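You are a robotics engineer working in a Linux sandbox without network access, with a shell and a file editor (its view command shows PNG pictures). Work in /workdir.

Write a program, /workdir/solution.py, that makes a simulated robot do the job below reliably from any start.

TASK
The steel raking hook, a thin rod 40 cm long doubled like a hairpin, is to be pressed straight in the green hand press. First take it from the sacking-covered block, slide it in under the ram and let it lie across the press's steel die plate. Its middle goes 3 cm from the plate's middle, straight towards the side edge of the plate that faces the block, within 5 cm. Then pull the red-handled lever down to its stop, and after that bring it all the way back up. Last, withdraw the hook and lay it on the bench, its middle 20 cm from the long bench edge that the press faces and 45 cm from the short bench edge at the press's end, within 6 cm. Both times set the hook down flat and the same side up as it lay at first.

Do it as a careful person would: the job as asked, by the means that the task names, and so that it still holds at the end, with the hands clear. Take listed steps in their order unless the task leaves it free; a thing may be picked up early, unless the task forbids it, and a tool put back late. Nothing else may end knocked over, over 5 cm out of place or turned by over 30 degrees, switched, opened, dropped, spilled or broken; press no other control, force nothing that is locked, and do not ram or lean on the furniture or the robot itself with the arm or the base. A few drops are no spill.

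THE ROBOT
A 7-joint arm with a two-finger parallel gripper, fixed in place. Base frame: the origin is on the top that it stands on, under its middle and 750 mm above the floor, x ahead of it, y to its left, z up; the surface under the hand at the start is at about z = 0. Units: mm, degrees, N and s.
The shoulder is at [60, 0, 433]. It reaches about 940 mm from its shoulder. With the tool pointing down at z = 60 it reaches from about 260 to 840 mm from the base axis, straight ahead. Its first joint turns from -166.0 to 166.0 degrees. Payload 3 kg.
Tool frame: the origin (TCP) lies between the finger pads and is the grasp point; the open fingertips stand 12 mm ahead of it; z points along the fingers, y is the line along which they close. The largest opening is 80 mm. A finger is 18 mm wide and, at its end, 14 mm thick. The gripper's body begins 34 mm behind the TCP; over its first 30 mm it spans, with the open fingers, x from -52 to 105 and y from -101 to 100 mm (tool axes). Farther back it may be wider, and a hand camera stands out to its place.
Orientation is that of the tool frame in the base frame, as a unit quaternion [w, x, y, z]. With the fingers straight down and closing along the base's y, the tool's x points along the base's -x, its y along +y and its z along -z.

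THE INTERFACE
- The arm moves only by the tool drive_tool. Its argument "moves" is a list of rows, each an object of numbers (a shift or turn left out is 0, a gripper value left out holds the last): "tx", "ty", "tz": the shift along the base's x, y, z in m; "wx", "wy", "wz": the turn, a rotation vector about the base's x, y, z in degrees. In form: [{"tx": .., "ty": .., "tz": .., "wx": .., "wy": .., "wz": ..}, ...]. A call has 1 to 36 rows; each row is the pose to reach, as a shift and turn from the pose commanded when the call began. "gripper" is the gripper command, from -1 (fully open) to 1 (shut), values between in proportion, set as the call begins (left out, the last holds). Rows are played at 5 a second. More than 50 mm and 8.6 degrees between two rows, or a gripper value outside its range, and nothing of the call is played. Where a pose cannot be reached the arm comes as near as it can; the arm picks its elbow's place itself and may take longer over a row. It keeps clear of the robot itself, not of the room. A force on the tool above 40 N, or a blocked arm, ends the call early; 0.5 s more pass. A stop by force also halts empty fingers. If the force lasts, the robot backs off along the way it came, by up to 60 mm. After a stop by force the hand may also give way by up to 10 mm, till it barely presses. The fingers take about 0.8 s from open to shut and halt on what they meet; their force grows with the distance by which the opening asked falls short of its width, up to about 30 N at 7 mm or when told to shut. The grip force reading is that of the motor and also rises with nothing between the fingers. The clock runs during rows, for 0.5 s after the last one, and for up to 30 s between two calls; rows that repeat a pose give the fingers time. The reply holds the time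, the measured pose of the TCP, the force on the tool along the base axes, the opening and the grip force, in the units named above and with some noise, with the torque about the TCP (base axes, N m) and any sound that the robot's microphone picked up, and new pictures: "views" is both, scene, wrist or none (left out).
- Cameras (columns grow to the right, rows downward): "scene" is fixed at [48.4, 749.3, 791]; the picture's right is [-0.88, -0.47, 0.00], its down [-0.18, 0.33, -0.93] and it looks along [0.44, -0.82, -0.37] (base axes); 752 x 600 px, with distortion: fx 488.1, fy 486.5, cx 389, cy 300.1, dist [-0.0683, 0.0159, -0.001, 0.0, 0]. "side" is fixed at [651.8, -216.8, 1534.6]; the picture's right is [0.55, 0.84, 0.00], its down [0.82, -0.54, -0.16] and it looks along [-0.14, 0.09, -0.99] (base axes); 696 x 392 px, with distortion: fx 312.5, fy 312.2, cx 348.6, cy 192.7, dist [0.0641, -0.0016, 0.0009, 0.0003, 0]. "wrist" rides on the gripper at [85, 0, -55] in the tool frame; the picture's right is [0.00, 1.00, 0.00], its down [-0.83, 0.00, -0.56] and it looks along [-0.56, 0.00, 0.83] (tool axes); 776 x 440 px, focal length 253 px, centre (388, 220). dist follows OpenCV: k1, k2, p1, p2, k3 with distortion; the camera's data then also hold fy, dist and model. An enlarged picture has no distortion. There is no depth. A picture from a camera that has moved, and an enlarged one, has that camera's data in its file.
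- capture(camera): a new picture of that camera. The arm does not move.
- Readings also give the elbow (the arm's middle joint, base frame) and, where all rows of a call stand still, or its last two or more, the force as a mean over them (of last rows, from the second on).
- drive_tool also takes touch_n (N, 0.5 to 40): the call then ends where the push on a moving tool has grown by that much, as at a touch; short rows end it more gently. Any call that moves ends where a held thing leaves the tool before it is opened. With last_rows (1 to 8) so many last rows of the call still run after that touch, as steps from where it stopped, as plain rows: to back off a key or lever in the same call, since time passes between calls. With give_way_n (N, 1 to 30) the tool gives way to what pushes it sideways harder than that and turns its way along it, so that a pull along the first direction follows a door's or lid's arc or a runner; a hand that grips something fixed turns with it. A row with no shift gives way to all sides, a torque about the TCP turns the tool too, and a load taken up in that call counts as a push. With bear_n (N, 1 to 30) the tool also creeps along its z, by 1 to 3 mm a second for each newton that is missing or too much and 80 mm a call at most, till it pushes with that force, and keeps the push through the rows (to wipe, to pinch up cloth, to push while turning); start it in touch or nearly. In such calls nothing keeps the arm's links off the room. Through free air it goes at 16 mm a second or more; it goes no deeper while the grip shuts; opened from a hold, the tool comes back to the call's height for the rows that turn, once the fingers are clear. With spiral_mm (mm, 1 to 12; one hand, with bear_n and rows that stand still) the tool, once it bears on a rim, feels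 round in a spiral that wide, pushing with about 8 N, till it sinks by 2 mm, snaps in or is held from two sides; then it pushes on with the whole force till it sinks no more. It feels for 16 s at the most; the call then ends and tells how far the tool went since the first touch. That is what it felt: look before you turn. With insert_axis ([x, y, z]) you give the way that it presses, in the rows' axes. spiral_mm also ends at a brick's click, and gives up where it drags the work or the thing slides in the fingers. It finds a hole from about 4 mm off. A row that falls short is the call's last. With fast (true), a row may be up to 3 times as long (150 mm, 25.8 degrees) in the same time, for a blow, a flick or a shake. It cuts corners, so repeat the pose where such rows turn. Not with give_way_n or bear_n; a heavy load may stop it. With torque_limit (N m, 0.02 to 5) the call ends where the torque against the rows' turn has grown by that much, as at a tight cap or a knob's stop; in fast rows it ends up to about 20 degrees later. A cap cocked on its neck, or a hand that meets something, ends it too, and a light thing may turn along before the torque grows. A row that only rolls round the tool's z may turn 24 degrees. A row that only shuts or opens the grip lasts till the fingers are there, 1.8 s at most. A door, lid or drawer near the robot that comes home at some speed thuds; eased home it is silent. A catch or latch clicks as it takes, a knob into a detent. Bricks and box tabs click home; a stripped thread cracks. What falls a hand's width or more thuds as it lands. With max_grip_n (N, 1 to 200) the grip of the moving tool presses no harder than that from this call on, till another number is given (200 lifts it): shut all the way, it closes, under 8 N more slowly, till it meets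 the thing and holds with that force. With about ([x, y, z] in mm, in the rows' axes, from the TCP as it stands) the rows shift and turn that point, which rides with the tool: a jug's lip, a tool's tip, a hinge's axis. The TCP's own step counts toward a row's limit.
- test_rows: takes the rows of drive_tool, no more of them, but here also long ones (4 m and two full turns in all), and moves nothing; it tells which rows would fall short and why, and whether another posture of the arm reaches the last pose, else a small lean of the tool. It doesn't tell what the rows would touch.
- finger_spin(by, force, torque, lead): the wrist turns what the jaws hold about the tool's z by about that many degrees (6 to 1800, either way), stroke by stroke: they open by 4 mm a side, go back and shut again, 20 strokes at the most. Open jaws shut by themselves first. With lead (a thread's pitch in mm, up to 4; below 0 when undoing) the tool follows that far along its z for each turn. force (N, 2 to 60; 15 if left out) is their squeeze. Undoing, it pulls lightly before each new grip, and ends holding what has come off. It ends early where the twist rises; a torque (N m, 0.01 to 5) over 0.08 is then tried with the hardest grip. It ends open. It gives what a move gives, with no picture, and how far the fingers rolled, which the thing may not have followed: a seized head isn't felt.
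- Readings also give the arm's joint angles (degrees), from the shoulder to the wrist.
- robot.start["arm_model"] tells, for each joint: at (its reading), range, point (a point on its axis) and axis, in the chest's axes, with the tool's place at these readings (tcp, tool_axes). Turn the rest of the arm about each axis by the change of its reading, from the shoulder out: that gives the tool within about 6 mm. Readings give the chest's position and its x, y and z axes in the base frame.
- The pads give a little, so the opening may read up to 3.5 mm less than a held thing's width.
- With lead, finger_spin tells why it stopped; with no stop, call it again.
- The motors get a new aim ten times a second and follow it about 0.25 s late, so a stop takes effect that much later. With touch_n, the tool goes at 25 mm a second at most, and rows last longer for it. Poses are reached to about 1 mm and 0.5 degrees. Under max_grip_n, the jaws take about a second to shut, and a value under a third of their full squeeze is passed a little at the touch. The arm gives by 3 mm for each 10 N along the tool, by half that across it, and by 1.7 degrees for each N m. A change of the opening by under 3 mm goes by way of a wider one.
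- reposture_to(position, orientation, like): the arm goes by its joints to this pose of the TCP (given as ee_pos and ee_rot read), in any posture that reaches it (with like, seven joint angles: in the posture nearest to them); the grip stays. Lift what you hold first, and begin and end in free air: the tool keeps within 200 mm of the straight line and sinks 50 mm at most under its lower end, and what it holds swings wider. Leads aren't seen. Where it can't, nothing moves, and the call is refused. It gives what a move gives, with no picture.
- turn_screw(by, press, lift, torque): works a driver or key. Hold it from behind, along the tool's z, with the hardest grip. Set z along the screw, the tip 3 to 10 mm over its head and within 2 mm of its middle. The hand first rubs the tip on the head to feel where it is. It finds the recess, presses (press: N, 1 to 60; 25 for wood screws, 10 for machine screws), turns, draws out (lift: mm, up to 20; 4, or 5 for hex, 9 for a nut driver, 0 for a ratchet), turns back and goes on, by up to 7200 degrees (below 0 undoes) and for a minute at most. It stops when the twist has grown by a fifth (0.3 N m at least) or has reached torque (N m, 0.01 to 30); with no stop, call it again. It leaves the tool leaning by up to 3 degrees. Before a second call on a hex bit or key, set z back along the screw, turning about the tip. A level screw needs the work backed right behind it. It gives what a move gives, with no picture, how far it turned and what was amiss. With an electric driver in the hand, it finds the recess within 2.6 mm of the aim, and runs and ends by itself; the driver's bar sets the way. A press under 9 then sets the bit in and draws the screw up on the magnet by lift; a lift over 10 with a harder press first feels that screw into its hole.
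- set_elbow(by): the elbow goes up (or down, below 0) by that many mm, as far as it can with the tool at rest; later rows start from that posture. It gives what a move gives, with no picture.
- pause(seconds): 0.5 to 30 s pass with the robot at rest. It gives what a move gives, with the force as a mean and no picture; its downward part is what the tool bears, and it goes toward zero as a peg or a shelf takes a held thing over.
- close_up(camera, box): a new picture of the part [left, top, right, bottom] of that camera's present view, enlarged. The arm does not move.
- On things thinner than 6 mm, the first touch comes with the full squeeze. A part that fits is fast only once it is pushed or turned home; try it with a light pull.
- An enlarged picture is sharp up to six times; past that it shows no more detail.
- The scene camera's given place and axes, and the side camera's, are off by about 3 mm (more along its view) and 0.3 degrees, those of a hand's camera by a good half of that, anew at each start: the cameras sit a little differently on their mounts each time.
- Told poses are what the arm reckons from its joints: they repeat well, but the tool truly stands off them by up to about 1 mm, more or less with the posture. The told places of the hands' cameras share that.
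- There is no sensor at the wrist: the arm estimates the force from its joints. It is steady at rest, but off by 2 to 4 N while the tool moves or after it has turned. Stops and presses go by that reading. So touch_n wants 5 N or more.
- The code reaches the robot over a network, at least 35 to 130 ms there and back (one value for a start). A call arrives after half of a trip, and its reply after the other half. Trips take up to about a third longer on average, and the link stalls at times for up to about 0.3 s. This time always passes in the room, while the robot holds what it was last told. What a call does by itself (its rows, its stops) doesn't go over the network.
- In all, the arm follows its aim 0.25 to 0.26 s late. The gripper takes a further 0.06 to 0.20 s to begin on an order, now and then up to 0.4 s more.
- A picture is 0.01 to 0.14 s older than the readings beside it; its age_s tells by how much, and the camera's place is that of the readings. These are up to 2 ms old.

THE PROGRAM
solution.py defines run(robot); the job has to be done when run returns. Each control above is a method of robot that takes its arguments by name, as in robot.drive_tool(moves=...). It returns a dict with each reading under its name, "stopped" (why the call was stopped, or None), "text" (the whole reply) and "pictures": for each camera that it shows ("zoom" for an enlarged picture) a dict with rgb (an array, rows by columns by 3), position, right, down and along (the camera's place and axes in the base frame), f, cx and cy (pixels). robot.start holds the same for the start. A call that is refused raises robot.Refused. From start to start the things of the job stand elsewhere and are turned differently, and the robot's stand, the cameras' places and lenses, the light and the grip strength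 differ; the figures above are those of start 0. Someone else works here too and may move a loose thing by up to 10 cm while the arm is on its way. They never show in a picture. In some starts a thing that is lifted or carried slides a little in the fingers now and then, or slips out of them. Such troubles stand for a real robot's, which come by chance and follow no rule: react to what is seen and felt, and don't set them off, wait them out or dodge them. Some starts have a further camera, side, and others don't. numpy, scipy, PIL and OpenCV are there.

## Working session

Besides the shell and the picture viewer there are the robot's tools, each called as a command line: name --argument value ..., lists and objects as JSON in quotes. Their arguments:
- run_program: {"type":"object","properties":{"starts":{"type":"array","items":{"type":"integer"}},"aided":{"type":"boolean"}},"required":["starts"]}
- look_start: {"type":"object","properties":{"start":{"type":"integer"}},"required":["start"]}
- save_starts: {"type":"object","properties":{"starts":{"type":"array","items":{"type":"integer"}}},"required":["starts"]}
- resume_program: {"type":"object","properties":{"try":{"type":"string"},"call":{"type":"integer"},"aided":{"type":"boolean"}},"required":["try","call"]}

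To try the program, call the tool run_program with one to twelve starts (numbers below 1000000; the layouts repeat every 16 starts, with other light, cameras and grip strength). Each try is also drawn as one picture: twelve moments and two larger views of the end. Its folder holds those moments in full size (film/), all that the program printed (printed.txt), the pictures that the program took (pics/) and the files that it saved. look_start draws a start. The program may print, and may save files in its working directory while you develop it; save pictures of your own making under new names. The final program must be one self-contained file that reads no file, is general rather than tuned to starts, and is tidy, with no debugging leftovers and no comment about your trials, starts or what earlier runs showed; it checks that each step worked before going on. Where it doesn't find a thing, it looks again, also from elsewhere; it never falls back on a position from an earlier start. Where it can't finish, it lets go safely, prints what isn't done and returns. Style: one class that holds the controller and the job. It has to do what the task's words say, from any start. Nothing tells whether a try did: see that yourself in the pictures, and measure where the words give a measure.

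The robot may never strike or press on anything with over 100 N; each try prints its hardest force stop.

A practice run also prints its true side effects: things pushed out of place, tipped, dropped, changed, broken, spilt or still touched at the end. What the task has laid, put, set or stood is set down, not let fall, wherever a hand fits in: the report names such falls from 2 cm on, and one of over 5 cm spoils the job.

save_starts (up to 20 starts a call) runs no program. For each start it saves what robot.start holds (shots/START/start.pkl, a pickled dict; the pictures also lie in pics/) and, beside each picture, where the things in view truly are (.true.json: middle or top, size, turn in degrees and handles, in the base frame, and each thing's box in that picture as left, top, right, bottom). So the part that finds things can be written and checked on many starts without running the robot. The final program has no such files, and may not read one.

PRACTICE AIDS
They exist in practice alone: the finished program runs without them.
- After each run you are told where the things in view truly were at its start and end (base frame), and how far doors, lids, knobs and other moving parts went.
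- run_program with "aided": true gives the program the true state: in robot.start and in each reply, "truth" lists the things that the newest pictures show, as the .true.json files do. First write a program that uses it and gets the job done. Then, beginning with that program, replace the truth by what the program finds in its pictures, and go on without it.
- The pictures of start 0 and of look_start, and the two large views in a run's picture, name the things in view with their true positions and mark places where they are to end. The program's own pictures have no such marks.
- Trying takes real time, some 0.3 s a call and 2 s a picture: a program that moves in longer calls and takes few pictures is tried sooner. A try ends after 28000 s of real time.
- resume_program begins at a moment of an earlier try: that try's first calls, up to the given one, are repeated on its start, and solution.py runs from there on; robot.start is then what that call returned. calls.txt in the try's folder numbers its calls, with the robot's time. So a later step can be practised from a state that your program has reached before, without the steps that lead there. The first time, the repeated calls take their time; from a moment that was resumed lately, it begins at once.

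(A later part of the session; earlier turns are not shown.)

```bash
cd /workdir && ls . src dev runs | head -100 && wc -l src/* && cat src/00_head.py src/10_move.py
```

```text
.:
dev
old
pics
runs
shots
solution.py
src
start0

dev:
base.py
e1.py
e2.py
e3.py
e4.py
e5.py
e6.py
g.py
kin.py
lib.py
mk.sh
trace.py
v.py

runs:
002_start0
003_start0
004_start0
005_start0
006_start0
007_start1
007_start2
007_start3
007_start4
007_start5
007_start6
007_start7
007_start8
008_start0
009_start0
010_start0
011_start17
011_start18
011_start19
011_start20
011_start21
011_start22
011_start23
011_start24
012_start17
012_start20
013_start17
013_start20

src:
00_head.py
10_move.py
20_see.py
25_press.py
30_hook.py
50_find.py
60_hook.py
70_lever.py
80_job.py
  144 src/00_head.py
  104 src/10_move.py
   66 src/20_see.py
  133 src/25_press.py
  115 src/30_hook.py
  105 src/50_find.py
  130 src/60_hook.py
   66 src/70_lever.py
   71 src/80_job.py
  934 total
"""Press the raking hook straight in the hand press and lay it on the bench.

Lengths are in mm, angles in degrees, poses are 4 x 4 matrices.
Press frame: origin in the middle of the die plate's top, x to the side of the
lever, y towards the column, z up.
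Hook frame: origin in its middle, x from the loop to the tips, z up.
"""
import cv2
import numpy as np
from scipy.spatial.transform import Rotation

# The job.
DIE_OFFSET = 30.0
FROM_LONG_EDGE = 200.0
FROM_SHORT_EDGE = 450.0

# The hook: one half of the rod's centre line, from the loop's end to a tip.
ROD_RADIUS = 3.0
LOOP = [(-191.8, 4.5), (-186.0, 11.8), (-174.0, 16.0)]
LEG = [(-174.0, 16.4), (-148.0, 17.1), (-40.0, 14.5), (60.0, 11.7), (195.0, 7.3)]

# The press, in its own frame; boxes are (low corner, high corner).
DIE_HEIGHT = 62.0
FOOT = ((-115, -98, -62), (115, 237, -30))
DIE = ((-85, -65, -30), (85, 65, 0))
STOPS = [(np.minimum(a * side, b * side), np.maximum(a * side, b * side))
         for a, b in (((64, 22, 0), (74, 44, 8)), ((24, 46, 0), (58, 58, 8)))
         for side in np.array([(1, 1, 1), (1, -1, 1), (-1, 1, 1), (-1, -1, 1)])]
FRAME = [((-70, -24, 85), (70, 24, 115)), ((-24, -24, 110), (24, 24, 410)),
         ((-48, -60, 170), (48, 225, 305)), ((-48, 110, -30), (48, 225, 305))]
PIVOT = np.array([68.0, 78.0, 248.0])
LEVER_LEAN = 15.0
HANDLE = (270.0, 380.0)

# The hand takes both legs: at the balance point to carry the hook, further back to slide it.
BALANCE = -3.0
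REAR = -100.0
OPENING = 60.0
TIP_GRIP = 9.0
DEEP_GRIP = 6.0

# The hook's middle in the press frame: x while the grip is changed, y and z on the way there.
OUTSIDE = -140.0
FORECOURT = -170.0
OVER_STOPS = 30.0


def pose(at=(0, 0, 0), yaw=0.0, pitch=0.0, roll=0.0):
    """A shift, then turns about z, the new y and the new x."""
    result = np.eye(4)
    result[:3, :3] = Rotation.from_euler("ZYX", [yaw, pitch, roll], degrees=True).as_matrix()
    result[:3, 3] = at
    return result


def angles(frame):
    """Yaw, pitch and roll of a pose."""
    return Rotation.from_matrix(frame[:3, :3]).as_euler("ZYX", degrees=True)


def apply(frame, points):
    return np.asarray(points, float) @ frame[:3, :3].T + frame[:3, 3]


def inverse(frame):
    return np.linalg.inv(frame)


def unit(vectors):
    return vectors / np.linalg.norm(vectors, axis=-1, keepdims=True)


def wrap(angle):
    return (angle + 180.0) % 360.0 - 180.0


def bearing(vector):
    return np.degrees(np.arctan2(vector[1], vector[0]))


def level(frame):
    """The same place and heading, without any tilt."""
    return pose(frame[:3, 3], angles(frame)[0])


def raised(frame, height):
    return pose((0, 0, height)) @ frame


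def hand(at, yaw=0.0):
    """A tool pose with the fingers down and the camera looking along the yaw."""
    return pose(at, yaw, 180.0)


def twist(tool):
    """The hand's heading against the arm's; the wrist allows about -115 to 205."""
    return wrap(bearing(tool[:, 1]) - bearing(tool[:, 3]) - 135.0) + 45.0


def change(start, goal):
    """Shift and rotation vector, in the base axes, that lead from one pose to another."""
    return goal[:3, 3] - start[:3, 3], Rotation.from_matrix(goal[:3, :3] @ start[:3, :3].T).as_rotvec(degrees=True)


def between(start, goal, share):
    shift, spin = change(start, goal)
    result = pose(start[:3, 3] + share * shift)
    result[:3, :3] = Rotation.from_rotvec(share * spin, degrees=True).as_matrix() @ start[:3, :3]
    return result


def project(picture, points):
    """Pixels (column, row) of points in the base frame; negative where out of sight."""
    ray = np.asarray(points, float) - picture["position"]
    depth = ray @ picture["along"]
    ahead = depth > 1.0
    depth = np.where(ahead, depth, 1.0)
    x, y = ray @ picture["right"] / depth, ray @ picture["down"] / depth
    if picture.get("dist") is not None:
        k1, k2, p1, p2, k3 = picture["dist"]
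        r2 = x * x + y * y
        ahead &= r2 < 2.5
        gain = 1 + r2 * (k1 + r2 * (k2 + r2 * k3))
        x, y = (x * gain + 2 * p1 * x * y + p2 * (r2 + 2 * x * x),
                y * gain + p1 * (r2 + 2 * y * y) + 2 * p2 * x * y)
    pixels = np.stack([picture["cx"] + picture["f"] * x,
                       picture["cy"] + picture.get("fy", picture["f"]) * y], -1) - 0.5
    return np.where(ahead[..., None], pixels, -1e4)


def sample(image, picture, points):
    """Values of an image at the pixels of these points; NaN outside of it."""
    pixels = project(picture, points).astype(np.float32)
    rows = pixels.reshape(-1, pixels.shape[-2], 2)
    values = cv2.remap(image, rows, None, cv2.INTER_LINEAR,
                       borderMode=cv2.BORDER_CONSTANT, borderValue=(np.nan,) * 4)
    return values.reshape(pixels.shape[:-1] + image.shape[2:])


def grid(xs, ys, z):
    x, y = np.meshgrid(xs, ys)
    return np.stack([x, y, np.full(x.shape, float(z))], -1)


class HookPressing:
    """The controller and the job. A step that goes wrong raises RuntimeError and is tried anew."""

    def __init__(self, robot):
        self.robot = robot
        self.state = robot.start
        self.aim = self.tool
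        self.press = None
        self.bench_goal = None
        self.hook = None
        self.block_height = DIE_HEIGHT
        self.held = None
        self.way_back = None

    # ------------------------------------------------------------ moving and looking

    @property
    def tool(self):
        result = pose(self.state["ee_pos"])
        result[:3, :3] = Rotation.from_quat(np.roll(self.state["ee_rot"], -1)).as_matrix()
        return result

    @property
    def gap(self):
        return self.state["finger_gap"]

    def in_press(self, frame):
        return inverse(self.press) @ frame

    def is_at(self, goal):
        shift, spin = np.linalg.norm(change(self.tool, goal), axis=1)
        return shift < 6 and spin < 3

    def drive(self, *goals, step=40.0, turn=7.0, **options):
        """Move through these poses in straight lines; gives the reason of an early stop, if any."""
        path = []
        for start, goal in zip((self.aim,) + goals, goals):
            shift, spin = np.linalg.norm(change(start, goal), axis=1)
            count = int(max(shift / step, spin / turn)) + 1
            path += [between(start, goal, (i + 1) / count) for i in range(count)]
        while path:
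            part, path = path[:36], path[36:]
            rows = [dict(zip(("tx", "ty", "tz", "wx", "wy", "wz"), np.r_[shift / 1000, spin].tolist()))
                    for shift, spin in (change(self.aim, goal) for goal in part)]
            self.state = self.robot.drive_tool(moves=rows, **options)
            if not self.state["stopped"] and not self.is_at(part[-1]):
                self.aim = part[-1]
                return "the arm does not reach its goal"
            self.aim = self.tool
            if self.state["stopped"]:
                return self.state["stopped"]
        return None

    def move(self, *goals, **options):
        """Like drive, but the last pose has to be reached."""
        stopped = self.drive(*goals, **options)
        if stopped:
            raise RuntimeError(stopped)

    def travel(self, goal, **options):
        """Move through free air, round the base and the way round that the wrist allows."""
        halfway = between(self.aim, goal, 0.5)
        if abs(twist(goal) - twist(self.aim)) > 120:
            halfway = hand(halfway[:3, 3], bearing(halfway[:, 3]) + (twist(goal) + twist(self.aim)) / 2)
        halfway[:2, 3] *= max(1.0, 330 / np.linalg.norm(halfway[:2, 3]))
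        self.move(halfway, goal, **options)

    def rise(self, height):
        """Go straight up, unless the tool is at least this high already."""
        if self.tool[2, 3] < height - 5:
            self.move(raised(self.tool, height - self.tool[2, 3]))

    def feel_down(self, lowest):
        """Go straight down till something is felt twice at the same height, at most to this one."""
        for _ in range(4):
            height = self.tool[2, 3]
            if not self.drive(raised(self.tool, lowest - height), step=2.5, touch_n=6) or height - self.tool[2, 3] < 1:
                break

    def set_fingers(self, opening, force=200):
        """Open or shut the fingers to this width, and wait till they are there."""
        self.drive(*[self.tool] * (5 if opening else 8), gripper=1 - opening / 40, max_grip_n=force)

    def reposture(self, goal, like):
        orientation = np.roll(Rotation.from_matrix(goal[:3, :3]).as_quat(), 1)
        self.state = self.robot.reposture_to(position=goal[:3, 3].tolist(), orientation=orientation.tolist(), like=like)
        self.aim = self.tool
        if self.state["stopped"]:
            raise RuntimeError(self.state["stopped"])

    def look(self):
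        return self.prepare(self.robot.capture(camera="wrist")["pictures"]["wrist"], self.tool, self.gap)

    def zoom(self, view, point, factor):
        """An enlarged picture of the present view around a point."""
        size = np.array(view["grey"].shape[::-1], float)
        corner = np.clip(project(view, point) - size / factor / 2, 0, size - size / factor)
        box = np.r_[corner, corner + size / factor].astype(int).tolist()
        return self.prepare(self.robot.close_up(camera="wrist", box=box)["pictures"]["zoom"], self.tool, self.gap)

    def look_from(self, goal):
        self.travel(goal)
        return self.look()
```

```bash
cd /workdir && cat src/50_find.py src/60_hook.py
```

```text
    # ------------------------------------------------------------ finding things

    @staticmethod
    def overhead(spot, height):
        """A tool pose within easy reach from which the hand camera looks down on a spot."""
        reach = np.clip(np.linalg.norm(spot[:2]) - 130, 330, 620)
        return hand((*(unit(spot[:2]) * reach), height), bearing(spot))

    def find_press(self):
        """Find the press by its colours, then measure its die plate from close by."""
        views = [self.prepare(picture) for picture in self.robot.start["pictures"].values()]
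        guess, _ = self.press_guess(views)
        for swing in (0, 40, -40, 80, -80):
            views.append(self.look_from(self.overhead(apply(pose(yaw=swing), guess[:3, 3]), 740)))
            guess, score = self.press_guess(views)
            if score < 0.4:
                continue
            near = [self.look_from(guess @ hand((-270, -190, 390), 25))]
            press = self.vote_press(near, guess)
            near.append(self.look_from(press @ hand((-200, -160, 230), 35)))
            press = self.vote_press(near, press)
            close = [self.zoom(near[-1], press[:3, 3], 2.2)]
            near.append(self.look_from(press @ hand((-240, 0, 230))))
            close.append(self.zoom(near[-1], press[:3, 3], 2.2))
            press, _ = self.fit_die(near, self.vote_press(near, press))
            press, match = self.fit_die(close, press)
            if match > 0.42:
                self.press = pose((*press[:2, 3], DIE_HEIGHT), angles(press)[0])
                return
            self.rise(600)
        raise RuntimeError("the press is nowhere to be seen")

    def find_bench_goal(self):
        """Measure the two bench edges at the press's end, and from them where the hook is to lie."""
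        views = []
        for place, yaw in (((-220, -230, 400), -20), ((-40, -360, 330), -15),
                           ((-150, -400, 260), 0), ((-80, -220, 470), -30)):
            views.append(self.look_from(self.press @ hand(place, yaw)))
            if len(views) < 2:
                continue
            long_edge = self.bench_edge(views[-2:], -90, (-100, 300))
            short_edge = self.bench_edge(views[-2:], 0, (-440, -140))
            if long_edge and short_edge and abs(long_edge[0] @ short_edge[0]) < 0.05:
                spot = np.linalg.solve([long_edge[0], short_edge[0]],
                                       [long_edge[1] - FROM_LONG_EDGE, short_edge[1] - FROM_SHORT_EDGE])
                self.bench_goal = self.press @ pose((*spot, ROD_RADIUS - DIE_HEIGHT))
                return
        raise RuntimeError("the bench's edges are not to be seen")

    def clears_press(self, tool, margin):
        """Whether the hand at this pose keeps a margin from the press."""
        body = [(x, y, z) for x in range(-52, 106, 26) for y in range(-100, 101, 25) for z in range(-34, -250, -20)]
        fingers = [(x, y, z) for x in (-9, 9) for y in (-45, -25, 25, 45) for z in (-15, 5)]
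        points = apply(self.in_press(tool), body + fingers)[:, None]
        boxes = np.array([FOOT, DIE] + FRAME)
        return not ((points > boxes[:, 0] - margin) & (points < boxes[:, 1] + margin)).all(2).any()

    def view_point(self, hook, side):
        """A tool pose above one side of a hook, clear of the press and the block."""
        stand = level(hook) @ hand((-115, 75 * side, 200), -14 * side)
        if abs(twist(stand)) > 100:
            stand = level(hook) @ hand((115, 75 * side, 200), 180 + 14 * side)
        stand[:2, 3] *= np.clip(np.linalg.norm(stand[:2, 3]), 300, 780) / np.linalg.norm(stand[:2, 3])
        stand[2, 3] = max(stand[2, 3], self.block_height + 60)
        while not self.clears_press(stand, 40):
            stand = raised(stand, 20)
        return stand

    def measure_hook(self, guess):
        """The pose of a hook near this one, from a look on either side of it; None if it is not there."""
        for _ in range(3):
            views, hooks = [], []
            for side in (1, -1):
                stand = self.view_point(guess, side)
                self.rise(stand[2, 3])
                views.append(self.look_from(raised(stand, max(0, self.tool[2, 3] - stand[2, 3] - 150))))
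                hook, match = self.spot_hook(self.seen_from(views[-1], guess), (0, 0), 140, (-30, 30))
                if match < 0.55:
                    return None
                hooks.append(guess @ hook)
                guess = hooks[-1]
            hook, match = self.merge_hook(views, hooks)
            if match > 0.55:
                return hook
        return None

    def search_hook(self):
        """Look for the hook from high up: round its last place or beside the press, then all round."""
        first = apply(self.press, (-500, 100, 0)) if self.hook is None else self.hook[:3, 3]
        spots = [apply(pose(yaw=yaw), (reach, 0, 0)) for reach in (460, 740) for yaw in range(-75, 76, 30)]
        for spot in [first] + sorted(spots, key=lambda other: np.linalg.norm(other - first)):
            self.rise(540)
            wide = self.look_from(self.overhead(spot, 560))
            guess, match = self.spot_hook(wide, spot, 250, (ROD_RADIUS, 250))
            if match < 0.65:
                guess, match = self.spot_hook(self.zoom(wide, (*spot[:2], 100), 1.6), spot, 250, (ROD_RADIUS, 250))
            hook = self.measure_hook(guess) if match > 0.55 else None
            if hook is not None:
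                return hook
        raise RuntimeError("the hook is nowhere to be seen")

    def find_hook(self):
        hook = None if self.hook is None else self.measure_hook(self.hook)
        self.hook = self.search_hook() if hook is None else hook

    # ------------------------------------------------------------ handling the hook

    def resting(self, x, y=0.0, yaw=0.0, share=1.0):
        """The hook on the die plate with its middle at x.

        Too far out to balance there, it slopes from the plate's edge down to the bench;
        share is the part of that slope that it has.
        """
        edge = DIE[0][0]
        slope = np.degrees(np.arcsin(DIE_HEIGHT / (edge - x - LOOP[0][0]))) if x + BALANCE < edge else 0.0
        return self.press @ pose((edge, y, 0), yaw, -slope * share) @ pose((x - edge, 0, ROD_RADIUS))

    def place_on_die(self):
        """The arguments of resting that fit the hook, or None if it does not rest between the stops."""
        hook = self.in_press(self.hook)
        along = (DIE[0][0] - hook[0, 3]) / max(hook[0, 0], 0.5)
        place = (DIE[0][0] - along, apply(hook, (along, 0, 0))[1], angles(hook)[0])
        if not (-120 < along < 150 and abs(place[1]) < 14 and abs(place[2]) < 7):
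            return None
        shift, spin = np.linalg.norm(change(self.resting(*place), self.hook), axis=1)
        return place if shift < 15 and spin < 9 else None

    def check_grip(self):
        if not 25 < self.gap < 42:
            raise RuntimeError("the fingers do not hold both legs of the hook")

    def take(self, along):
        """Come down on the hook and shut the fingers on both its legs at this place."""
        place = self.place_on_die()
        hook = self.hook if place is None else self.resting(*place)
        grip = hand((along, 0, TIP_GRIP if place is None else DEEP_GRIP))
        if not self.clears_press(hook @ grip, 3):
            raise RuntimeError("the press is in the way of the hand")
        self.travel(raised(hook @ grip, max(70, self.block_height + 50 - hook[2, 3])), gripper=1 - OPENING / 40)
        self.move(raised(hook @ grip, 70), touch_n=15)
        seen, match = self.fit_hook([self.look()], self.hook, (1, 5, 4, 2, 0.5, 1))
        if match < 0.6 or np.linalg.norm(seen[:3, 3] - self.hook[:3, 3]) > 14:
            raise RuntimeError("the hook has moved")
        if place is None:
            hook = seen
        self.move(raised(hook @ grip, 18), touch_n=10)
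        if place is None:
            self.feel_down((hook @ grip)[2, 3] - 7)
            self.move(raised(self.tool, (OPENING - 32) / 2 * abs(hook[2, 1])))
        else:
            self.move(hook @ grip, step=4, touch_n=10)
        self.set_fingers(0)
        self.check_grip()
        self.held = inverse(grip)
        self.hook = self.tool @ self.held

    def watch_held(self):
        """See how the hook, held at its balance point, now sits in the fingers."""
        view = self.look()
        pinch = self.hook @ pose((BALANCE, 0, 0))
        for droop in (0, 4, -4, 8, -8):
            start = pinch @ pose(pitch=droop) @ pose((-BALANCE, 0, 0))
            hook, match = self.fit_hook([view], start, (0.5, 3, 3, 2, 5, 2), (3.5, 2.5, 2, 2))
            if match > 0.75:
                self.hook = hook @ pose((0, 0, -apply(inverse(pinch) @ hook, (BALANCE, 0, 0))[2]))
                self.held = inverse(self.tool) @ self.hook
                break
        if match <= 0.75 or abs((self.held[:3, 0] @ (0, 0, 1))) > 0.12:
            raise RuntimeError("the hook hangs askew in the fingers")

    def carry(self, *goals, step=25.0, **options):
        """Move the held hook through these poses of its own."""
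        try:
            self.move(*[goal @ inverse(self.held) for goal in goals], step=step, turn=step / 5, **options)
        finally:
            self.hook = self.tool @ self.held
        self.check_grip()

    def set_down(self, goal):
        """Lower the held hook to this pose till it is felt to rest, and let go."""
        self.carry(raised(goal, 12), step=10)
        self.feel_down(self.tool[2, 3] - 14)
        self.hook = self.tool @ self.held
        if self.hook[2, 3] > goal[2, 3] + 8:
            raise RuntimeError("something is in the way under the hook")
        self.release()

    def release(self):
        self.set_fingers(OPENING)
        self.held = None

    def fetch(self):
        """Take the hook at its balance point and bring it, level, to the front of the press."""
        from_die = self.place_on_die() is not None
        self.take(BALANCE)
        x = self.in_press(self.hook)[0, 3]
        if from_die:
            self.carry(self.press @ pose((x, 0, OVER_STOPS)), step=8)
            self.watch_held()
            self.carry(self.press @ pose((x, FORECOURT, OVER_STOPS)), step=20)
            return
        self.carry(raised(self.hook, 30), step=12)
        self.watch_held()
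        height = max(self.hook[2, 3], self.block_height + 30)
        self.carry(raised(level(self.hook), height - self.hook[2, 3]))
        over = self.press @ pose((-310, FORECOURT, height - DIE_HEIGHT))
        self.carry(between(self.hook, over, 0.5), over, self.press @ pose((OUTSIDE, FORECOURT, OVER_STOPS)))

    def rest_on_die(self):
        """Bring the hook's tips in under the ram and rest it on the plate's edge, to change the grip."""
        self.watch_held()
        self.carry(self.press @ pose((OUTSIDE, FORECOURT, OVER_STOPS)), self.press @ pose((OUTSIDE, 0, OVER_STOPS)))
        self.watch_held()
        self.set_down(self.resting(OUTSIDE))

    def slide_in(self):
        """Hold the hook near its loop, lift that end level and slide it to its place."""
        x, y, yaw = self.place_on_die()
        self.take(min(REAR, REAR - DIE_OFFSET - x))
        self.carry(self.resting(x, y / 2, yaw / 2, 0.5), raised(self.resting(x, share=0), 1), step=8)
        self.carry(raised(self.resting(-DIE_OFFSET), 0.5), step=5, touch_n=12)
        self.release()

    def slide_out(self):
        """Hold the hook near its loop, draw it out from under the ram and lower that end to the bench."""
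        self.take(min(REAR, REAR - DIE_OFFSET - self.place_on_die()[0]))
        self.carry(raised(self.resting(OUTSIDE, share=0), 1), step=5, touch_n=12)
        self.carry(self.resting(OUTSIDE, share=0.5), self.resting(OUTSIDE), step=6)
        self.release()

    def lay_on_bench(self, goal):
        self.carry(raised(goal, self.hook[2, 3] - goal[2, 3]), raised(goal, 35))
        self.watch_held()
        self.set_down(goal)
```

```bash
cd /workdir && cat src/70_lever.py src/80_job.py dev/trace.py dev/mk.sh dev/lib.py
```

```text
    # ------------------------------------------------------------ working the lever

    def lever_grip(self, turn):
        """The tool's pose on the red handle, from the side, with the lever pulled by this angle."""
        lever = self.press @ pose(PIVOT, roll=turn - LEVER_LEAN)
        return lever @ pose((0, 0, HANDLE[0] + 22), 180, -90) @ pose(pitch=8)

    def lever_turn(self):
        _, y, z = self.in_press(self.tool)[:3, 3] - PIVOT
        return LEVER_LEAN - np.degrees(np.arctan2(y, z))

    def handle_is_up(self):
        """Whether the hand camera shows the red handle where it stands at rest."""
        view = self.look()
        points = apply(self.press, self.lever_point(np.linspace(HANDLE[0] + 15, HANDLE[1] - 15, 9), 0))
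        return np.nan_to_num(sample(self.colours(view), view, points[None]))[..., 1].mean() > 0.4

    def swing_lever(self, end, force):
        """Turn the held lever towards an angle beyond its stop, till it goes no further."""
        for _ in range(4):
            start = self.lever_turn()
            turns = np.linspace(start, end, int(abs(end - start) / 2.5) + 2)[1:]
            self.drive(*[self.lever_grip(turn) for turn in turns], step=20, touch_n=force)
            if self.gap < 20:
                raise RuntimeError("the handle has slipped from the fingers")
            if abs(self.lever_turn() - start) < 1.5:
                break
        return self.lever_turn()

    def work_lever(self):
        """Pull the lever down to its stop and bring it back up."""
        self.travel(self.press @ hand((-340, 0, 260)), gripper=-1)
        self.rise(620)
        self.way_back = (self.tool, self.state["joint angles"])
        rest = self.lever_grip(0)
        wrist_on_its_side = [bearing(rest[:, 3]) + 35, 0, -10, 100, -110, 50, -70]
        self.reposture(raised(rest @ pose((0, 0, -330)), 80), wrist_on_its_side)
        self.move(rest @ pose((0, 0, -90)))
        if not self.handle_is_up():
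            raise RuntimeError("the lever's handle is not where it should stand")
        self.move(rest, step=15)
        self.set_fingers(0, force=15)
        if not 24 < self.gap < 36:
            raise RuntimeError("the fingers do not hold the handle")
        lowest = self.swing_lever(92, 26)
        print(f"lever pulled to {lowest:.0f} degrees")
        if lowest < 75:
            raise RuntimeError("the lever does not go down to its stop")
        self.leave_lever()

    def leave_lever(self):
        """Bring the lever up if it is held, let go of it and turn the hand down again."""
        if 20 < self.gap < 40 and self.swing_lever(-6, 18) > 3:
            raise RuntimeError("the lever does not go back up")
        self.set_fingers(80)
        rest = self.lever_grip(0)
        if np.linalg.norm(self.tool[:3, 3] - apply(self.press, PIVOT)) < 330:
            self.move(self.tool @ pose((0, 0, -90)), step=20)
        self.move(rest @ pose((0, 0, -90)))
        is_up = self.handle_is_up()
        self.move(raised(rest @ pose((0, 0, -330)), 80))
        self.reposture(*self.way_back)
        self.way_back = None
        if not is_up:
            raise RuntimeError("the lever does not stay up")

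    # ------------------------------------------------------------ the job

    def load_press(self):
        """Get the hook to its place on the die plate, from wherever it is seen to lie."""
        for _ in range(6):
            self.find_hook()
            self.block_height = max(self.block_height, self.hook[2, 3])
            place = self.place_on_die()
            if place is None:
                self.fetch()
                self.rest_on_die()
            elif abs(place[0] + DIE_OFFSET) > 15:
                self.slide_in()
            else:
                print(f"hook lies across the die plate, {abs(place[0] + DIE_OFFSET):.0f} mm from its place")
                return
        raise RuntimeError("the hook does not stay on the die plate")

    def unload_press(self):
        """Get the hook to its place on the bench, from wherever it is seen to lie."""
        for _ in range(6):
            self.find_hook()
            place = self.place_on_die()
            miss = np.linalg.norm(self.hook[:3, 3] - self.bench_goal[:3, 3])
            if place is not None and place[0] > OUTSIDE + 12:
                self.slide_out()
            elif miss > 25 or self.hook[2, 2] < 0.99:
                self.fetch()
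                self.lay_on_bench(self.bench_goal)
            else:
                print(f"hook lies on the bench, {miss:.0f} mm from its place")
                return
        raise RuntimeError("the hook does not stay at its place on the bench")

    def let_go(self):
        """After a mishap: bring up the lever, set down the hook, and lift the open hand clear."""
        if self.way_back is not None:
            self.leave_lever()
        elif self.held is not None and self.gap > 2:
            self.feel_down(5)
        self.release()
        self.rise(self.block_height + 80)

    def attempt(self, step, tries):
        """Run a step till it works; tells whether it did."""
        for _ in range(tries):
            try:
                step()
                return True
            except (RuntimeError, self.robot.Refused) as trouble:
                print(f"{step.__name__}: {trouble}")
            try:
                self.let_go()
            except (RuntimeError, self.robot.Refused) as trouble:
                print(f"let_go: {trouble}")
        return False

    def run(self):
        steps = [(self.find_press, 1, "find the press"),
                 (self.find_bench_goal, 1, "find the bench's edges"),
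                 (self.load_press, 6, "lay the hook across the die plate"),
                 (self.work_lever, 3, "pull the lever down and bring it back up"),
                 (self.unload_press, 6, "lay the hook on the bench")]
        while steps and self.attempt(*steps[0][:2]):
            steps.pop(0)
        print("not done: " + "; ".join(name for _, _, name in steps) if steps else "done")


def run(robot):
    HookPressing(robot).run()


# ---- dev trace
import pickle as _pk, functools as _ft
np.set_printoptions(suppress=True, precision=1, linewidth=200)
_T = {"n": 0, "truth": None, "log": None, "calls": 0}
def _six(f): return np.r_[f[:3, 3], angles(f)]
def _log(*a):
    if _T["log"] is None: _T["log"] = open("trace.txt", "w")
    print(*a, file=_T["log"], flush=True)
class _Spy:
    def __init__(s, r): s._r = r
    def __getattr__(s, n):
        f = getattr(s._r, n)
        if n in ("start", "Refused"): return f
        def g(**k):
            r = f(**k); _T["calls"] += 1
            if r.get("truth") is not None and r.get("pictures"):
                _T["truth"] = next((t for t in r["truth"] if t["name"] == "raking hook"), None)
            if n in ("drive_tool", "reposture_to"):
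                _log("   #%d" % _T["calls"], n[:5], r["t"], r["ee_pos"], "gap", r["finger_gap"], r["grip_force"], "F", r["force"], "el", round(r["elbow"][2]), np.round(r["joint angles"]).astype(int), (r["stopped"] or "")[:60], [l for l in r["text"].split("\n") if "sound" in l.lower() or "heard" in l.lower()] or "")
            return r
        return g
def _wrap(name):
    f = getattr(HookPressing, name)
    @_ft.wraps(f)
    def g(self, *a, **k):
        if name not in ("look", "zoom", "fit_die", "spot_hook", "merge_hook", "press_guess", "bench_edge", "handle_is_up"): _log(name)
        r = f(self, *a, **k)
        t = _T["truth"]; tt = None if t is None else (t["centre"], t["yaw"], t.get("tilt"))
        if name in ("look", "zoom"):
            _T["n"] += 1
            _pk.dump(dict(pic={k: v for k, v in r.items() if k not in ("grey", "colour")}, truth=[t] if t else None, ee=(self.state["ee_pos"], self.state["ee_rot"]), gap=self.gap), open("v%02d.pkl" % _T["n"], "wb"))
            _log("   v%02d" % _T["n"], name)
        elif name in ("fit_die", "spot_hook", "merge_hook", "press_guess"):
            _log("  ", name, None if r[0] is None else _six(r[0]), round(r[1], 2), tt if "hook" in name else "")
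        elif name == "watch_held":
            _log("   held", _six(hand((0, 0, 0)) @ self.held), "at", _six(self.hook), tt)
        elif name in ("bench_edge", "handle_is_up", "swing_lever"): _log("  ", name, r)
        elif name == "find_bench_goal": _log("   goal", _six(self.bench_goal))
        return r
    setattr(HookPressing, name, g)
for _n in "look zoom fit_die spot_hook merge_hook press_guess watch_held bench_edge handle_is_up swing_lever find_bench_goal find_hook take fetch rest_on_die slide_in slide_out pull_clear lay_on_bench let_go work_lever".split():
    if hasattr(HookPressing, _n): _wrap(_n)
def run(robot):
    HookPressing(_Spy(robot)).run()
cd /workdir; cat src/*.py > solution.py; [ "$1" = final ] || cat dev/trace.py >> solution.py; python -c "import solution" && rm -rf __pycache__
import sys,glob,pickle,time,numpy as np,cv2
def build():
    return ''.join(open(f).read() for f in sorted(glob.glob('/workdir/src/*.py')))
src=build()
if 'class HookPressing' not in src:
    src=open('/workdir/src/00_head.py').read()+'class HookPressing:\n'+''.join(open(f).read() for f in sorted(glob.glob('/workdir/src/[1-8]*.py')))
exec(compile(src,'sol','exec'))
J=HookPressing.__new__(HookPressing)
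def tool_of(pos,q):
    T=np.eye(4); T[:3,:3]=Rotation.from_quat([q[1],q[2],q[3],q[0]]).as_matrix(); T[:3,3]=pos; return T
def ld(f,gap=None):
    d=pickle.load(open(f,'rb')); v=J.prepare(d['pic'],tool_of(*d['ee']),gap or d.get('gap',80)); v['truth']={t['name']:t for t in d['truth'] or []}; v['tool']=tool_of(*d['ee']); return v
def true_hook(v):
    t=v['truth']['raking hook']; return pose(t['centre'],t['yaw'])@pose((0,-4,0),-1.4)
def diff(A,B):
    d=inverse(A)@B; return np.r_[d[:3,3],angles(d)].round(1)
def draw(v,pieces,im=None,col=(0,255,0)):
    if im is None: im=v['rgb'][:,:,::-1].copy()
    for a,b in project(v,pieces):
        if min(a.min(),b.min())>-5000: cv2.line(im,tuple((a*16).astype(int)),tuple((b*16).astype(int)),col,1,cv2.LINE_AA,4)
    return im
np.set_printoptions(suppress=True,linewidth=160,precision=2)
```

```bash
cd /workdir && cat src/20_see.py src/25_press.py
```

```text
    # ------------------------------------------------------------ fitting models to pictures

    @staticmethod
    def prepare(picture, tool=None, gap=80.0):
        """Add a picture's log brightness, blanked where the own hand hides the view."""
        view = dict(picture)
        for key in ("position", "right", "down", "along"):
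            view[key] = np.asarray(view[key], float)
        rgb = np.array(view["rgb"], np.float32)
        if tool is not None:
            hidden = np.zeros(rgb.shape[:2], np.uint8)
            parts = [((-30, 20), (-100, 100), (-45, -35))]
            for side in (-1, 1):
                inner = gap / 2 - 1
                parts.append(((-10, 10), (side * inner, side * (inner + 17)), (-14, 13)))
                parts.append(((-12, 12), (side * (inner + 3), side * (inner + 30)), (-40, -10)))
            for xs, ys, zs in parts:
                corners = apply(tool, [(x, y, z) for x in xs for y in ys for z in zs])
                pixels = np.round(project(view, corners)).astype(np.int32)
                cv2.fillConvexPoly(hidden, cv2.convexHull(pixels), 1)
            rgb[hidden > 0] = np.nan
        view["colour"] = np.log(rgb + 12)
        view["grey"] = np.log(rgb.mean(2) + 12)
        return view

    @staticmethod
    def seen_from(view, frame):
        """The same view with its camera given in another frame."""
        axes = {key: view[key] @ frame[:3, :3] for key in ("right", "down", "along")}
        return {**view, **axes, "position": apply(inverse(frame), view["position"])}

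    @staticmethod
    def profiles(image, view, pieces, offsets):
        """Mean profile across each piece as this view shows it, and the direction across."""
        middles = pieces.mean(1)
        across = unit(np.cross(pieces[:, 1] - pieces[:, 0], middles - view["position"]))
        share = np.linspace(0.04, 0.96, 12)[None, :, None]
        line = pieces[:, :1] * (1 - share) + pieces[:, 1:] * share
        points = line[:, :, None] + across[:, None, None] * offsets[:, None]
        return sample(image, view, points).mean(1), across

    @staticmethod
    def peaks(offsets, response, spread):
        """Place and height of each row's peak, near ones preferred."""
        best = np.argmax(response * np.exp(-0.5 * (offsets / spread) ** 2), 1)
        height = response[np.arange(len(best)), best]
        near = np.abs(offsets - offsets[best][:, None]) < 2.1
        weight = np.maximum(response - 0.7 * height[:, None], 0) * near + 1e-9 * near
        return (weight * offsets).sum(1) / weight.sum(1), height

    @staticmethod
    def settle(start, current, marks, freedom, scale):
        """The pose that brings model points to their measured places, held loosely to the start."""
        points, across, goal, weights = (np.concatenate(column) for column in zip(*marks))
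        freedom = np.asarray(freedom, float)
        for _ in range(6):
            miss = goal - (apply(current, points) * across).sum(1)
            local = across @ current[:3, :3]
            slopes = np.c_[local, np.radians(np.cross(points, local))[:, ::-1]]
            trust = weights ** 2 / (scale ** 2 + miss ** 2)
            gone = inverse(start) @ current
            step = np.linalg.solve(slopes.T * trust @ slopes + np.diag(freedom ** -2.0),
                                   slopes.T @ (trust * miss) - np.r_[gone[:3, 3], angles(gone)] / freedom ** 2)
            current = current @ pose(step[:3], *step[3:])
        return current

    # ------------------------------------------------------------ seeing the press and the bench

    @staticmethod
    def colours(view):
        """How much each pixel is like the press's green and like the handle's red, 0 to 1."""
        rgb = cv2.blur(np.asarray(view["rgb"], np.float32), (3, 3))
        cast = np.median((rgb + 8) / (rgb.mean(2, keepdims=True) + 8), axis=(0, 1))
        red, green, blue = np.moveaxis(rgb / cast + 4, 2, 0)
        paint = (np.clip((green / red - 1.12) / 0.12, 0, 1)
                 * np.clip((0.27 - np.abs(blue / green - 0.97)) / 0.08, 0, 1))
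        handle = np.clip((red / np.maximum(green, blue) - 1.3) / 0.3, 0, 1)
        return np.dstack([paint, handle]).astype(np.float32)

    @staticmethod
    def lever_point(radius, turn):
        """A point on the lever, in the press frame, with the lever pulled by this angle."""
        lean = np.radians(LEVER_LEAN - turn)
        return PIVOT + np.multiply.outer(radius, [0.0, np.sin(lean), np.cos(lean)])

    def press_guess(self, views, near=None):
        """The pose at which the press's colours fit all views best, and its score up to 1."""
        body = [(x, y, z) for x in (-28, 28) for y in (135, 195) for z in (10, 100, 190, 280)]
        body += [(x, y, z) for x in (-28, 28) for y in (-35, 40) for z in (200, 280)]
        foot = [(x, y, -30) for x in (-100, 100) for y in (-45, 10, 70, 130, 180)]
        foot += [(x, -86, -30) for x in (-60, 0, 60)]
        bare = [(x, y, -55) for x in (-130, 130) for y in (-70, 0, 70, 140, 210)]
        bare += [(x, -116, -55) for x in (-80, 0, 80)] + [(x, y, 0) for x in (-68, 68) for y in (-48, 48)]
        handle = self.lever_point(np.linspace(HANDLE[0] + 10, HANDLE[1] - 10, 5), 0)
        groups = [(body, (0.4, 0)), (foot, (0.35, 0)), (bare, (-0.3, 0)), (handle, (0, 0.25))]
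        points = np.concatenate([group for group, _ in groups])
        weights = np.concatenate([np.tile(w, (len(group), 1)) / len(group) for group, w in groups])
        masks = [self.colours(view) for view in views]

        def best_of(spots, yaws):
            scores = np.zeros((len(yaws), len(spots)))
            for row, yaw in zip(scores, yaws):
                cloud = spots[:, None] + apply(pose(yaw=yaw), points)
                for mask, view in zip(masks, views):
                    row += (np.nan_to_num(sample(mask, view, cloud), nan=0.3) * weights).sum((1, 2))
            i, j = np.unravel_index(scores.argmax(), scores.shape)
            return pose(spots[j], yaws[i]), scores[i, j] / len(views)

        if near is None:
            spots = grid(np.arange(-300, 1200, 30), np.arange(-1100, 1101, 30), DIE_HEIGHT).reshape(-1, 3)
            near, _ = best_of(spots[np.linalg.norm(spots, axis=1) < 1200], np.arange(0, 360, 12))
        for step, turn in ((10, 4), (3, 1)):
            marks = np.arange(-5, 6)
            spots = near[:3, 3] + grid(marks * step, marks * step, 0).reshape(-1, 3)
            near, score = best_of(spots, angles(near)[0] + marks * turn)
        return near, score

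    @staticmethod
    def edge_pieces(boxes):
        """The edges of these boxes as pieces of at most about 30 mm."""
        pieces = []
        for box in np.array(boxes, float):
            for corner in np.ndindex(2, 2, 2):
                start = box[corner, range(3)]
                for axis in np.flatnonzero(np.equal(corner, 0)):
                    edge = np.eye(3)[axis] * (box[1] - box[0])
                    line = np.linspace(start, start + edge, int(edge[axis] / 30 + 0.75) + 1)
                    pieces += list(zip(line[:-1], line[1:]))
        return np.array(pieces)

    @staticmethod
    def hidden_by_press(points, eye):
        """Which points of the press frame the press itself hides from an eye."""
        boxes = np.array([FOOT, DIE] + STOPS + FRAME, float) + [[0.5], [-0.5]]
        times = (boxes - points[:, None, None]) / (eye - points + 1e-9)[:, None, None]
        enter, leave = times.min(2).max(2), times.max(2).min(2)
        return ((enter < leave) & (leave > 0) & (enter < 1)).any(1)

    def edge_responses(self, view, press, pieces, offsets):
        """The pieces in sight, and how much the picture shows an edge beside each."""
        middles = pieces.mean(1)
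        profile, across = self.profiles(view["colour"], view, apply(press, pieces), offsets)
        seen = ~np.isnan(profile[:, np.abs(offsets) < 3]).any((1, 2))
        seen &= ~self.hidden_by_press(middles, apply(inverse(press), view["position"]))
        slope = np.nan_to_num(cv2.GaussianBlur(np.gradient(profile, axis=1), (3, 1), 0))
        response = np.abs(slope.mean(2)) + 3 * slope.std(2)
        return middles[seen], across[seen], response[seen]

    def vote_press(self, views, start):
        """The pose within 40 mm and 8 degrees at which most edges of foot and die plate show."""
        offsets = np.arange(-70, 70.1, 0.5)
        steps = np.arange(-40, 40.1, 2.0)
        changes = np.array([(x, y, turn) for x in steps for y in steps for turn in range(-8, 9)])
        votes = np.zeros(len(changes))
        pieces = self.edge_pieces([FOOT, DIE])
        for view in views:
            for middle, across, response in zip(*self.edge_responses(view, start, pieces, offsets)):
                local = across @ start[:3, :3]
                shifts = changes @ [local[0], local[1], np.radians(np.cross(middle, local)[2])]
                votes += np.interp(shifts, offsets, np.convolve(np.tanh(response / 0.08), np.hanning(9), "same"))
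        x, y, turn = changes[votes.argmax()]
        return start @ pose((x, y, 0), turn)

    def fit_die(self, views, start, freedom=(10, 10, 3, 3, 0.01, 0.01)):
        """Refine the press's pose on the die plate's edges; also gives the share of them that fits."""
        offsets = np.arange(-12, 12.1, 0.5)
        pieces = self.edge_pieces([DIE] + STOPS)
        press = start
        for spread in (3, 2, 1.5, 1.2):
            marks, fitting = [], []
            for view in views:
                middles, across, response = self.edge_responses(view, press, pieces, offsets)
                shift, height = self.peaks(offsets, response, spread)
                goal = (apply(press, middles) * across).sum(1) + shift
                marks.append((middles, across, goal, np.clip(height / 0.08, 0, 1)))
                fitting += list((np.abs(shift) < 1.5) & (height > 0.025))
            press = self.settle(start, press, marks, freedom, 0.35 * spread)
        return press, sum(fitting) / max(len(fitting), 20)

    def bench_edge(self, views, outward, span):
        """The bench's edge in a direction from the press, as (normal, distance) in the press frame.

        An edge of the bench top lies at the same place in all views, lines beyond it do not.
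        """
        distances = np.arange(260.0, 900, 2.0)
        best, edge = 0.06, None
        for turn in outward + np.arange(-12, 12.1, 0.5):
            frame = pose((0, 0, -DIE_HEIGHT), turn)
            plan = apply(self.press @ frame, grid(distances, np.arange(*span, 4.0), 0))
            steps = []
            for view in views:
                strip = sample(view["colour"], view, plan)
                step = np.median(cv2.blur(np.nan_to_num(strip[:, 6:] - strip[:, :-6]), (1, 5)), 0)
                steps.append(np.linalg.norm(step, axis=1) + 3 * step.std(1))
            step = np.convolve(np.min(steps, 0), np.ones(5) / 5, "same")
            if step.max() > best:
                best, edge = step.max(), (frame[:2, 0], distances[step.argmax() + 3])
        return edge
```

```bash
cd /workdir && cat src/30_hook.py
```

```text
    # ------------------------------------------------------------ seeing the hook

    @staticmethod
    def hook_pieces():
        """The hook's centre line as short straight pieces; the last five are the loop."""
        along, half = np.array(LEG).T
        marks = np.linspace(along[0], along[-1], 16)
        leg = np.c_[marks, np.interp(marks, along, half), 0 * marks]
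        bend = np.c_[LOOP, np.zeros(len(LOOP))]
        mirror = (1, -1, 1)
        lines = [leg * mirror, leg, np.r_[bend[::-1] * mirror, bend]]
        return np.concatenate([np.stack([line[:-1], line[1:]], 1) for line in lines])

    def hook_guesses(self, view, centre, reach, heights, count=5):
        """Level poses at which thin ridges in the picture line up as a hairpin."""
        eye = view["position"]
        drops = eye[2] - np.asarray(heights, float)
        drop = np.sqrt(drops.max() * drops.min())
        pixel = max(1.0, 0.85 * drop / view["f"])
        marks = np.arange(-reach - 230, reach + 230, pixel)
        plan = sample(view["grey"], view, grid(centre[0] + marks, centre[1] + marks, eye[2] - drop))
        unseen = cv2.dilate(np.isnan(plan).astype(np.uint8), np.ones((7, 7), np.uint8)) > 0
        plan = np.nan_to_num(plan, nan=4.0)
        x, y = np.meshgrid(np.arange(-12.0, 13), np.arange(-12.0, 13))
        ridges = []
        for turn in np.radians(np.arange(0, 180, 15)):
            along, across = x * np.cos(turn) + y * np.sin(turn), y * np.cos(turn) - x * np.sin(turn)
            bell = np.exp(-along ** 2 / 40 - across ** 2 / 2.6)
            kernel = bell * (across ** 2 - (bell * across ** 2).sum() / bell.sum())
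            ridges.append(np.abs(cv2.filter2D(plan, -1, kernel)))
        ridges = np.array(ridges)
        clutter = cv2.blur(ridges.mean(0), (15, 15)) + 0.05
        ridges = np.clip(1.7 * (ridges / clutter - 1.2), 0, 7) * ~unseen
        maps = [cv2.dilate(np.round(r).astype(np.uint8), np.ones((3, 3), np.uint8))[::2, ::2] for r in ridges]
        cell, size = 2 * pixel, maps[0].shape[0]
        pieces = self.hook_pieces()
        middles, steps = pieces.mean(1), pieces[:, 1] - pieces[:, 0]
        bearings = np.degrees(np.arctan2(steps[:, 1], steps[:, 0]))
        levels = np.geomspace(drops.min(), drops.max(), int(np.log(drops.max() / drops.min()) / 0.07) + 2)
        rim = int(200 * drop / drops.min() / cell) + 1
        maps = [np.pad(m, rim) for m in maps]
        found = []
        for yaw in np.arange(-180, 180, 1.5):
            turned = apply(pose(yaw=yaw), middles)
            channels = np.round((bearings + yaw) / 15).astype(int) % 12
            for level in levels:
                shifts = rim + np.round(turned[:, :2] * drop / level / cell).astype(int)
                total = np.zeros((size, size), np.uint8)
                for channel, (i, j) in zip(channels, shifts):
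                    total += maps[channel][j:j + size, i:i + size]
                _, score, _, (i, j) = cv2.minMaxLoc(total)
                spot = np.array([centre[0] + marks[2 * i], centre[1] + marks[2 * j], eye[2] - drop])
                found.append((score, yaw, spot, eye + (spot - eye) * level / drop))
        guesses = []
        for score, yaw, spot, middle in sorted(found, key=lambda item: -item[0]):
            if all(abs(wrap(yaw - y)) > 4 or np.linalg.norm(spot - s) > 25 for y, s, _ in guesses):
                guesses.append((yaw, spot, middle))
                if len(guesses) == count:
                    break
        return [pose(middle, yaw) for yaw, _, middle in guesses]

    def rod_responses(self, view, pieces):
        """How much like a round rod the picture looks beside each piece."""
        offsets = np.arange(-15, 15.1, 0.5)
        profile, across = self.profiles(view["grey"], view, pieces, offsets)
        seen = ~np.isnan(profile[:, np.abs(offsets) < 4.1]).any(1)
        slope = np.nan_to_num(cv2.GaussianBlur(np.gradient(profile, axis=1), (3, 1), 0))
        window = np.clip(5.0 - np.abs(np.arange(-4.5, 4.6, 0.5)), 0, 2)[None] / 2
        rising = cv2.filter2D(np.maximum(slope, 0), -1, window)
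        falling = cv2.filter2D(np.maximum(-slope, 0), -1, window)
        response = np.sqrt(np.maximum(rising * falling, 0))
        return offsets[8:-8], response[:, 8:-8], across, seen

    def hook_marks(self, view, hook, spread):
        """Where one view shows the pieces of a hook that is about at this pose."""
        pieces = self.hook_pieces()
        offsets, response, across, seen = self.rod_responses(view, apply(hook, pieces))
        shift, height = self.peaks(offsets, response, spread)
        shift[-5:], height[-5:] = self.peaks(offsets, response[-5:], 2 * spread)
        middles = pieces.mean(1)
        goal = (apply(hook, middles) * across).sum(1) + shift
        return middles[seen], across[seen], goal[seen], np.clip(height / 0.2, 0, 1)[seen]

    def fit_hook(self, views, start, freedom=(30, 30, 30, 8, 1, 2), spreads=(7, 5, 3.5, 2.5, 2)):
        """Refine a pose of the hook; also gives how well the worst view agrees."""
        hook = start
        for spread in spreads:
            marks = [self.hook_marks(view, hook, spread) for view in views]
            hook = self.settle(start, hook, marks, freedom, 0.3 * spread)
        return hook, min(self.hook_match(view, hook) for view in views)

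    def spot_hook(self, view, centre, reach, heights):
        """The best hook in one view within reach of a centre, and how well it fits."""
        fits = [self.fit_hook([view], guess) for guess in self.hook_guesses(view, centre, reach, heights)]
        fits = [(hook, match) for hook, match in fits if heights[0] - 50 < hook[2, 3] < heights[1] + 50]
        best = max((match for _, match in fits), default=0.0)
        return next((fit for fit in fits if fit[1] > best - 0.05), (None, 0.0))

    def merge_hook(self, views, hooks):
        """One pose in space from the poses that fit single views."""
        marks = [self.hook_marks(view, hook, 2.0) for view, hook in zip(views, hooks)]
        freedom = (30, 30, 50, 8, 10, 20)
        hook = hooks[-1]
        for scale in (10.0, 3.0, 1.0):
            hook = self.settle(hooks[-1], hook, marks, freedom, scale)
        return self.fit_hook(views, hook, freedom, (2.5, 2))

    def hook_match(self, view, hook):
        """Share of the hook's visible pieces that the view shows where the pose puts them."""
        offsets, response, _, seen = self.rod_responses(view, apply(hook, self.hook_pieces()))
        shift, height = self.peaks(offsets, response, 12.0)
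        fits = (np.abs(shift) < 1.8) & (height > 0.06)
        close_by = np.linalg.norm(view["position"] - hook[:3, 3]) < 130
        return fits[seen].sum() / max(seen.sum(), 7 if close_by else 14)
```

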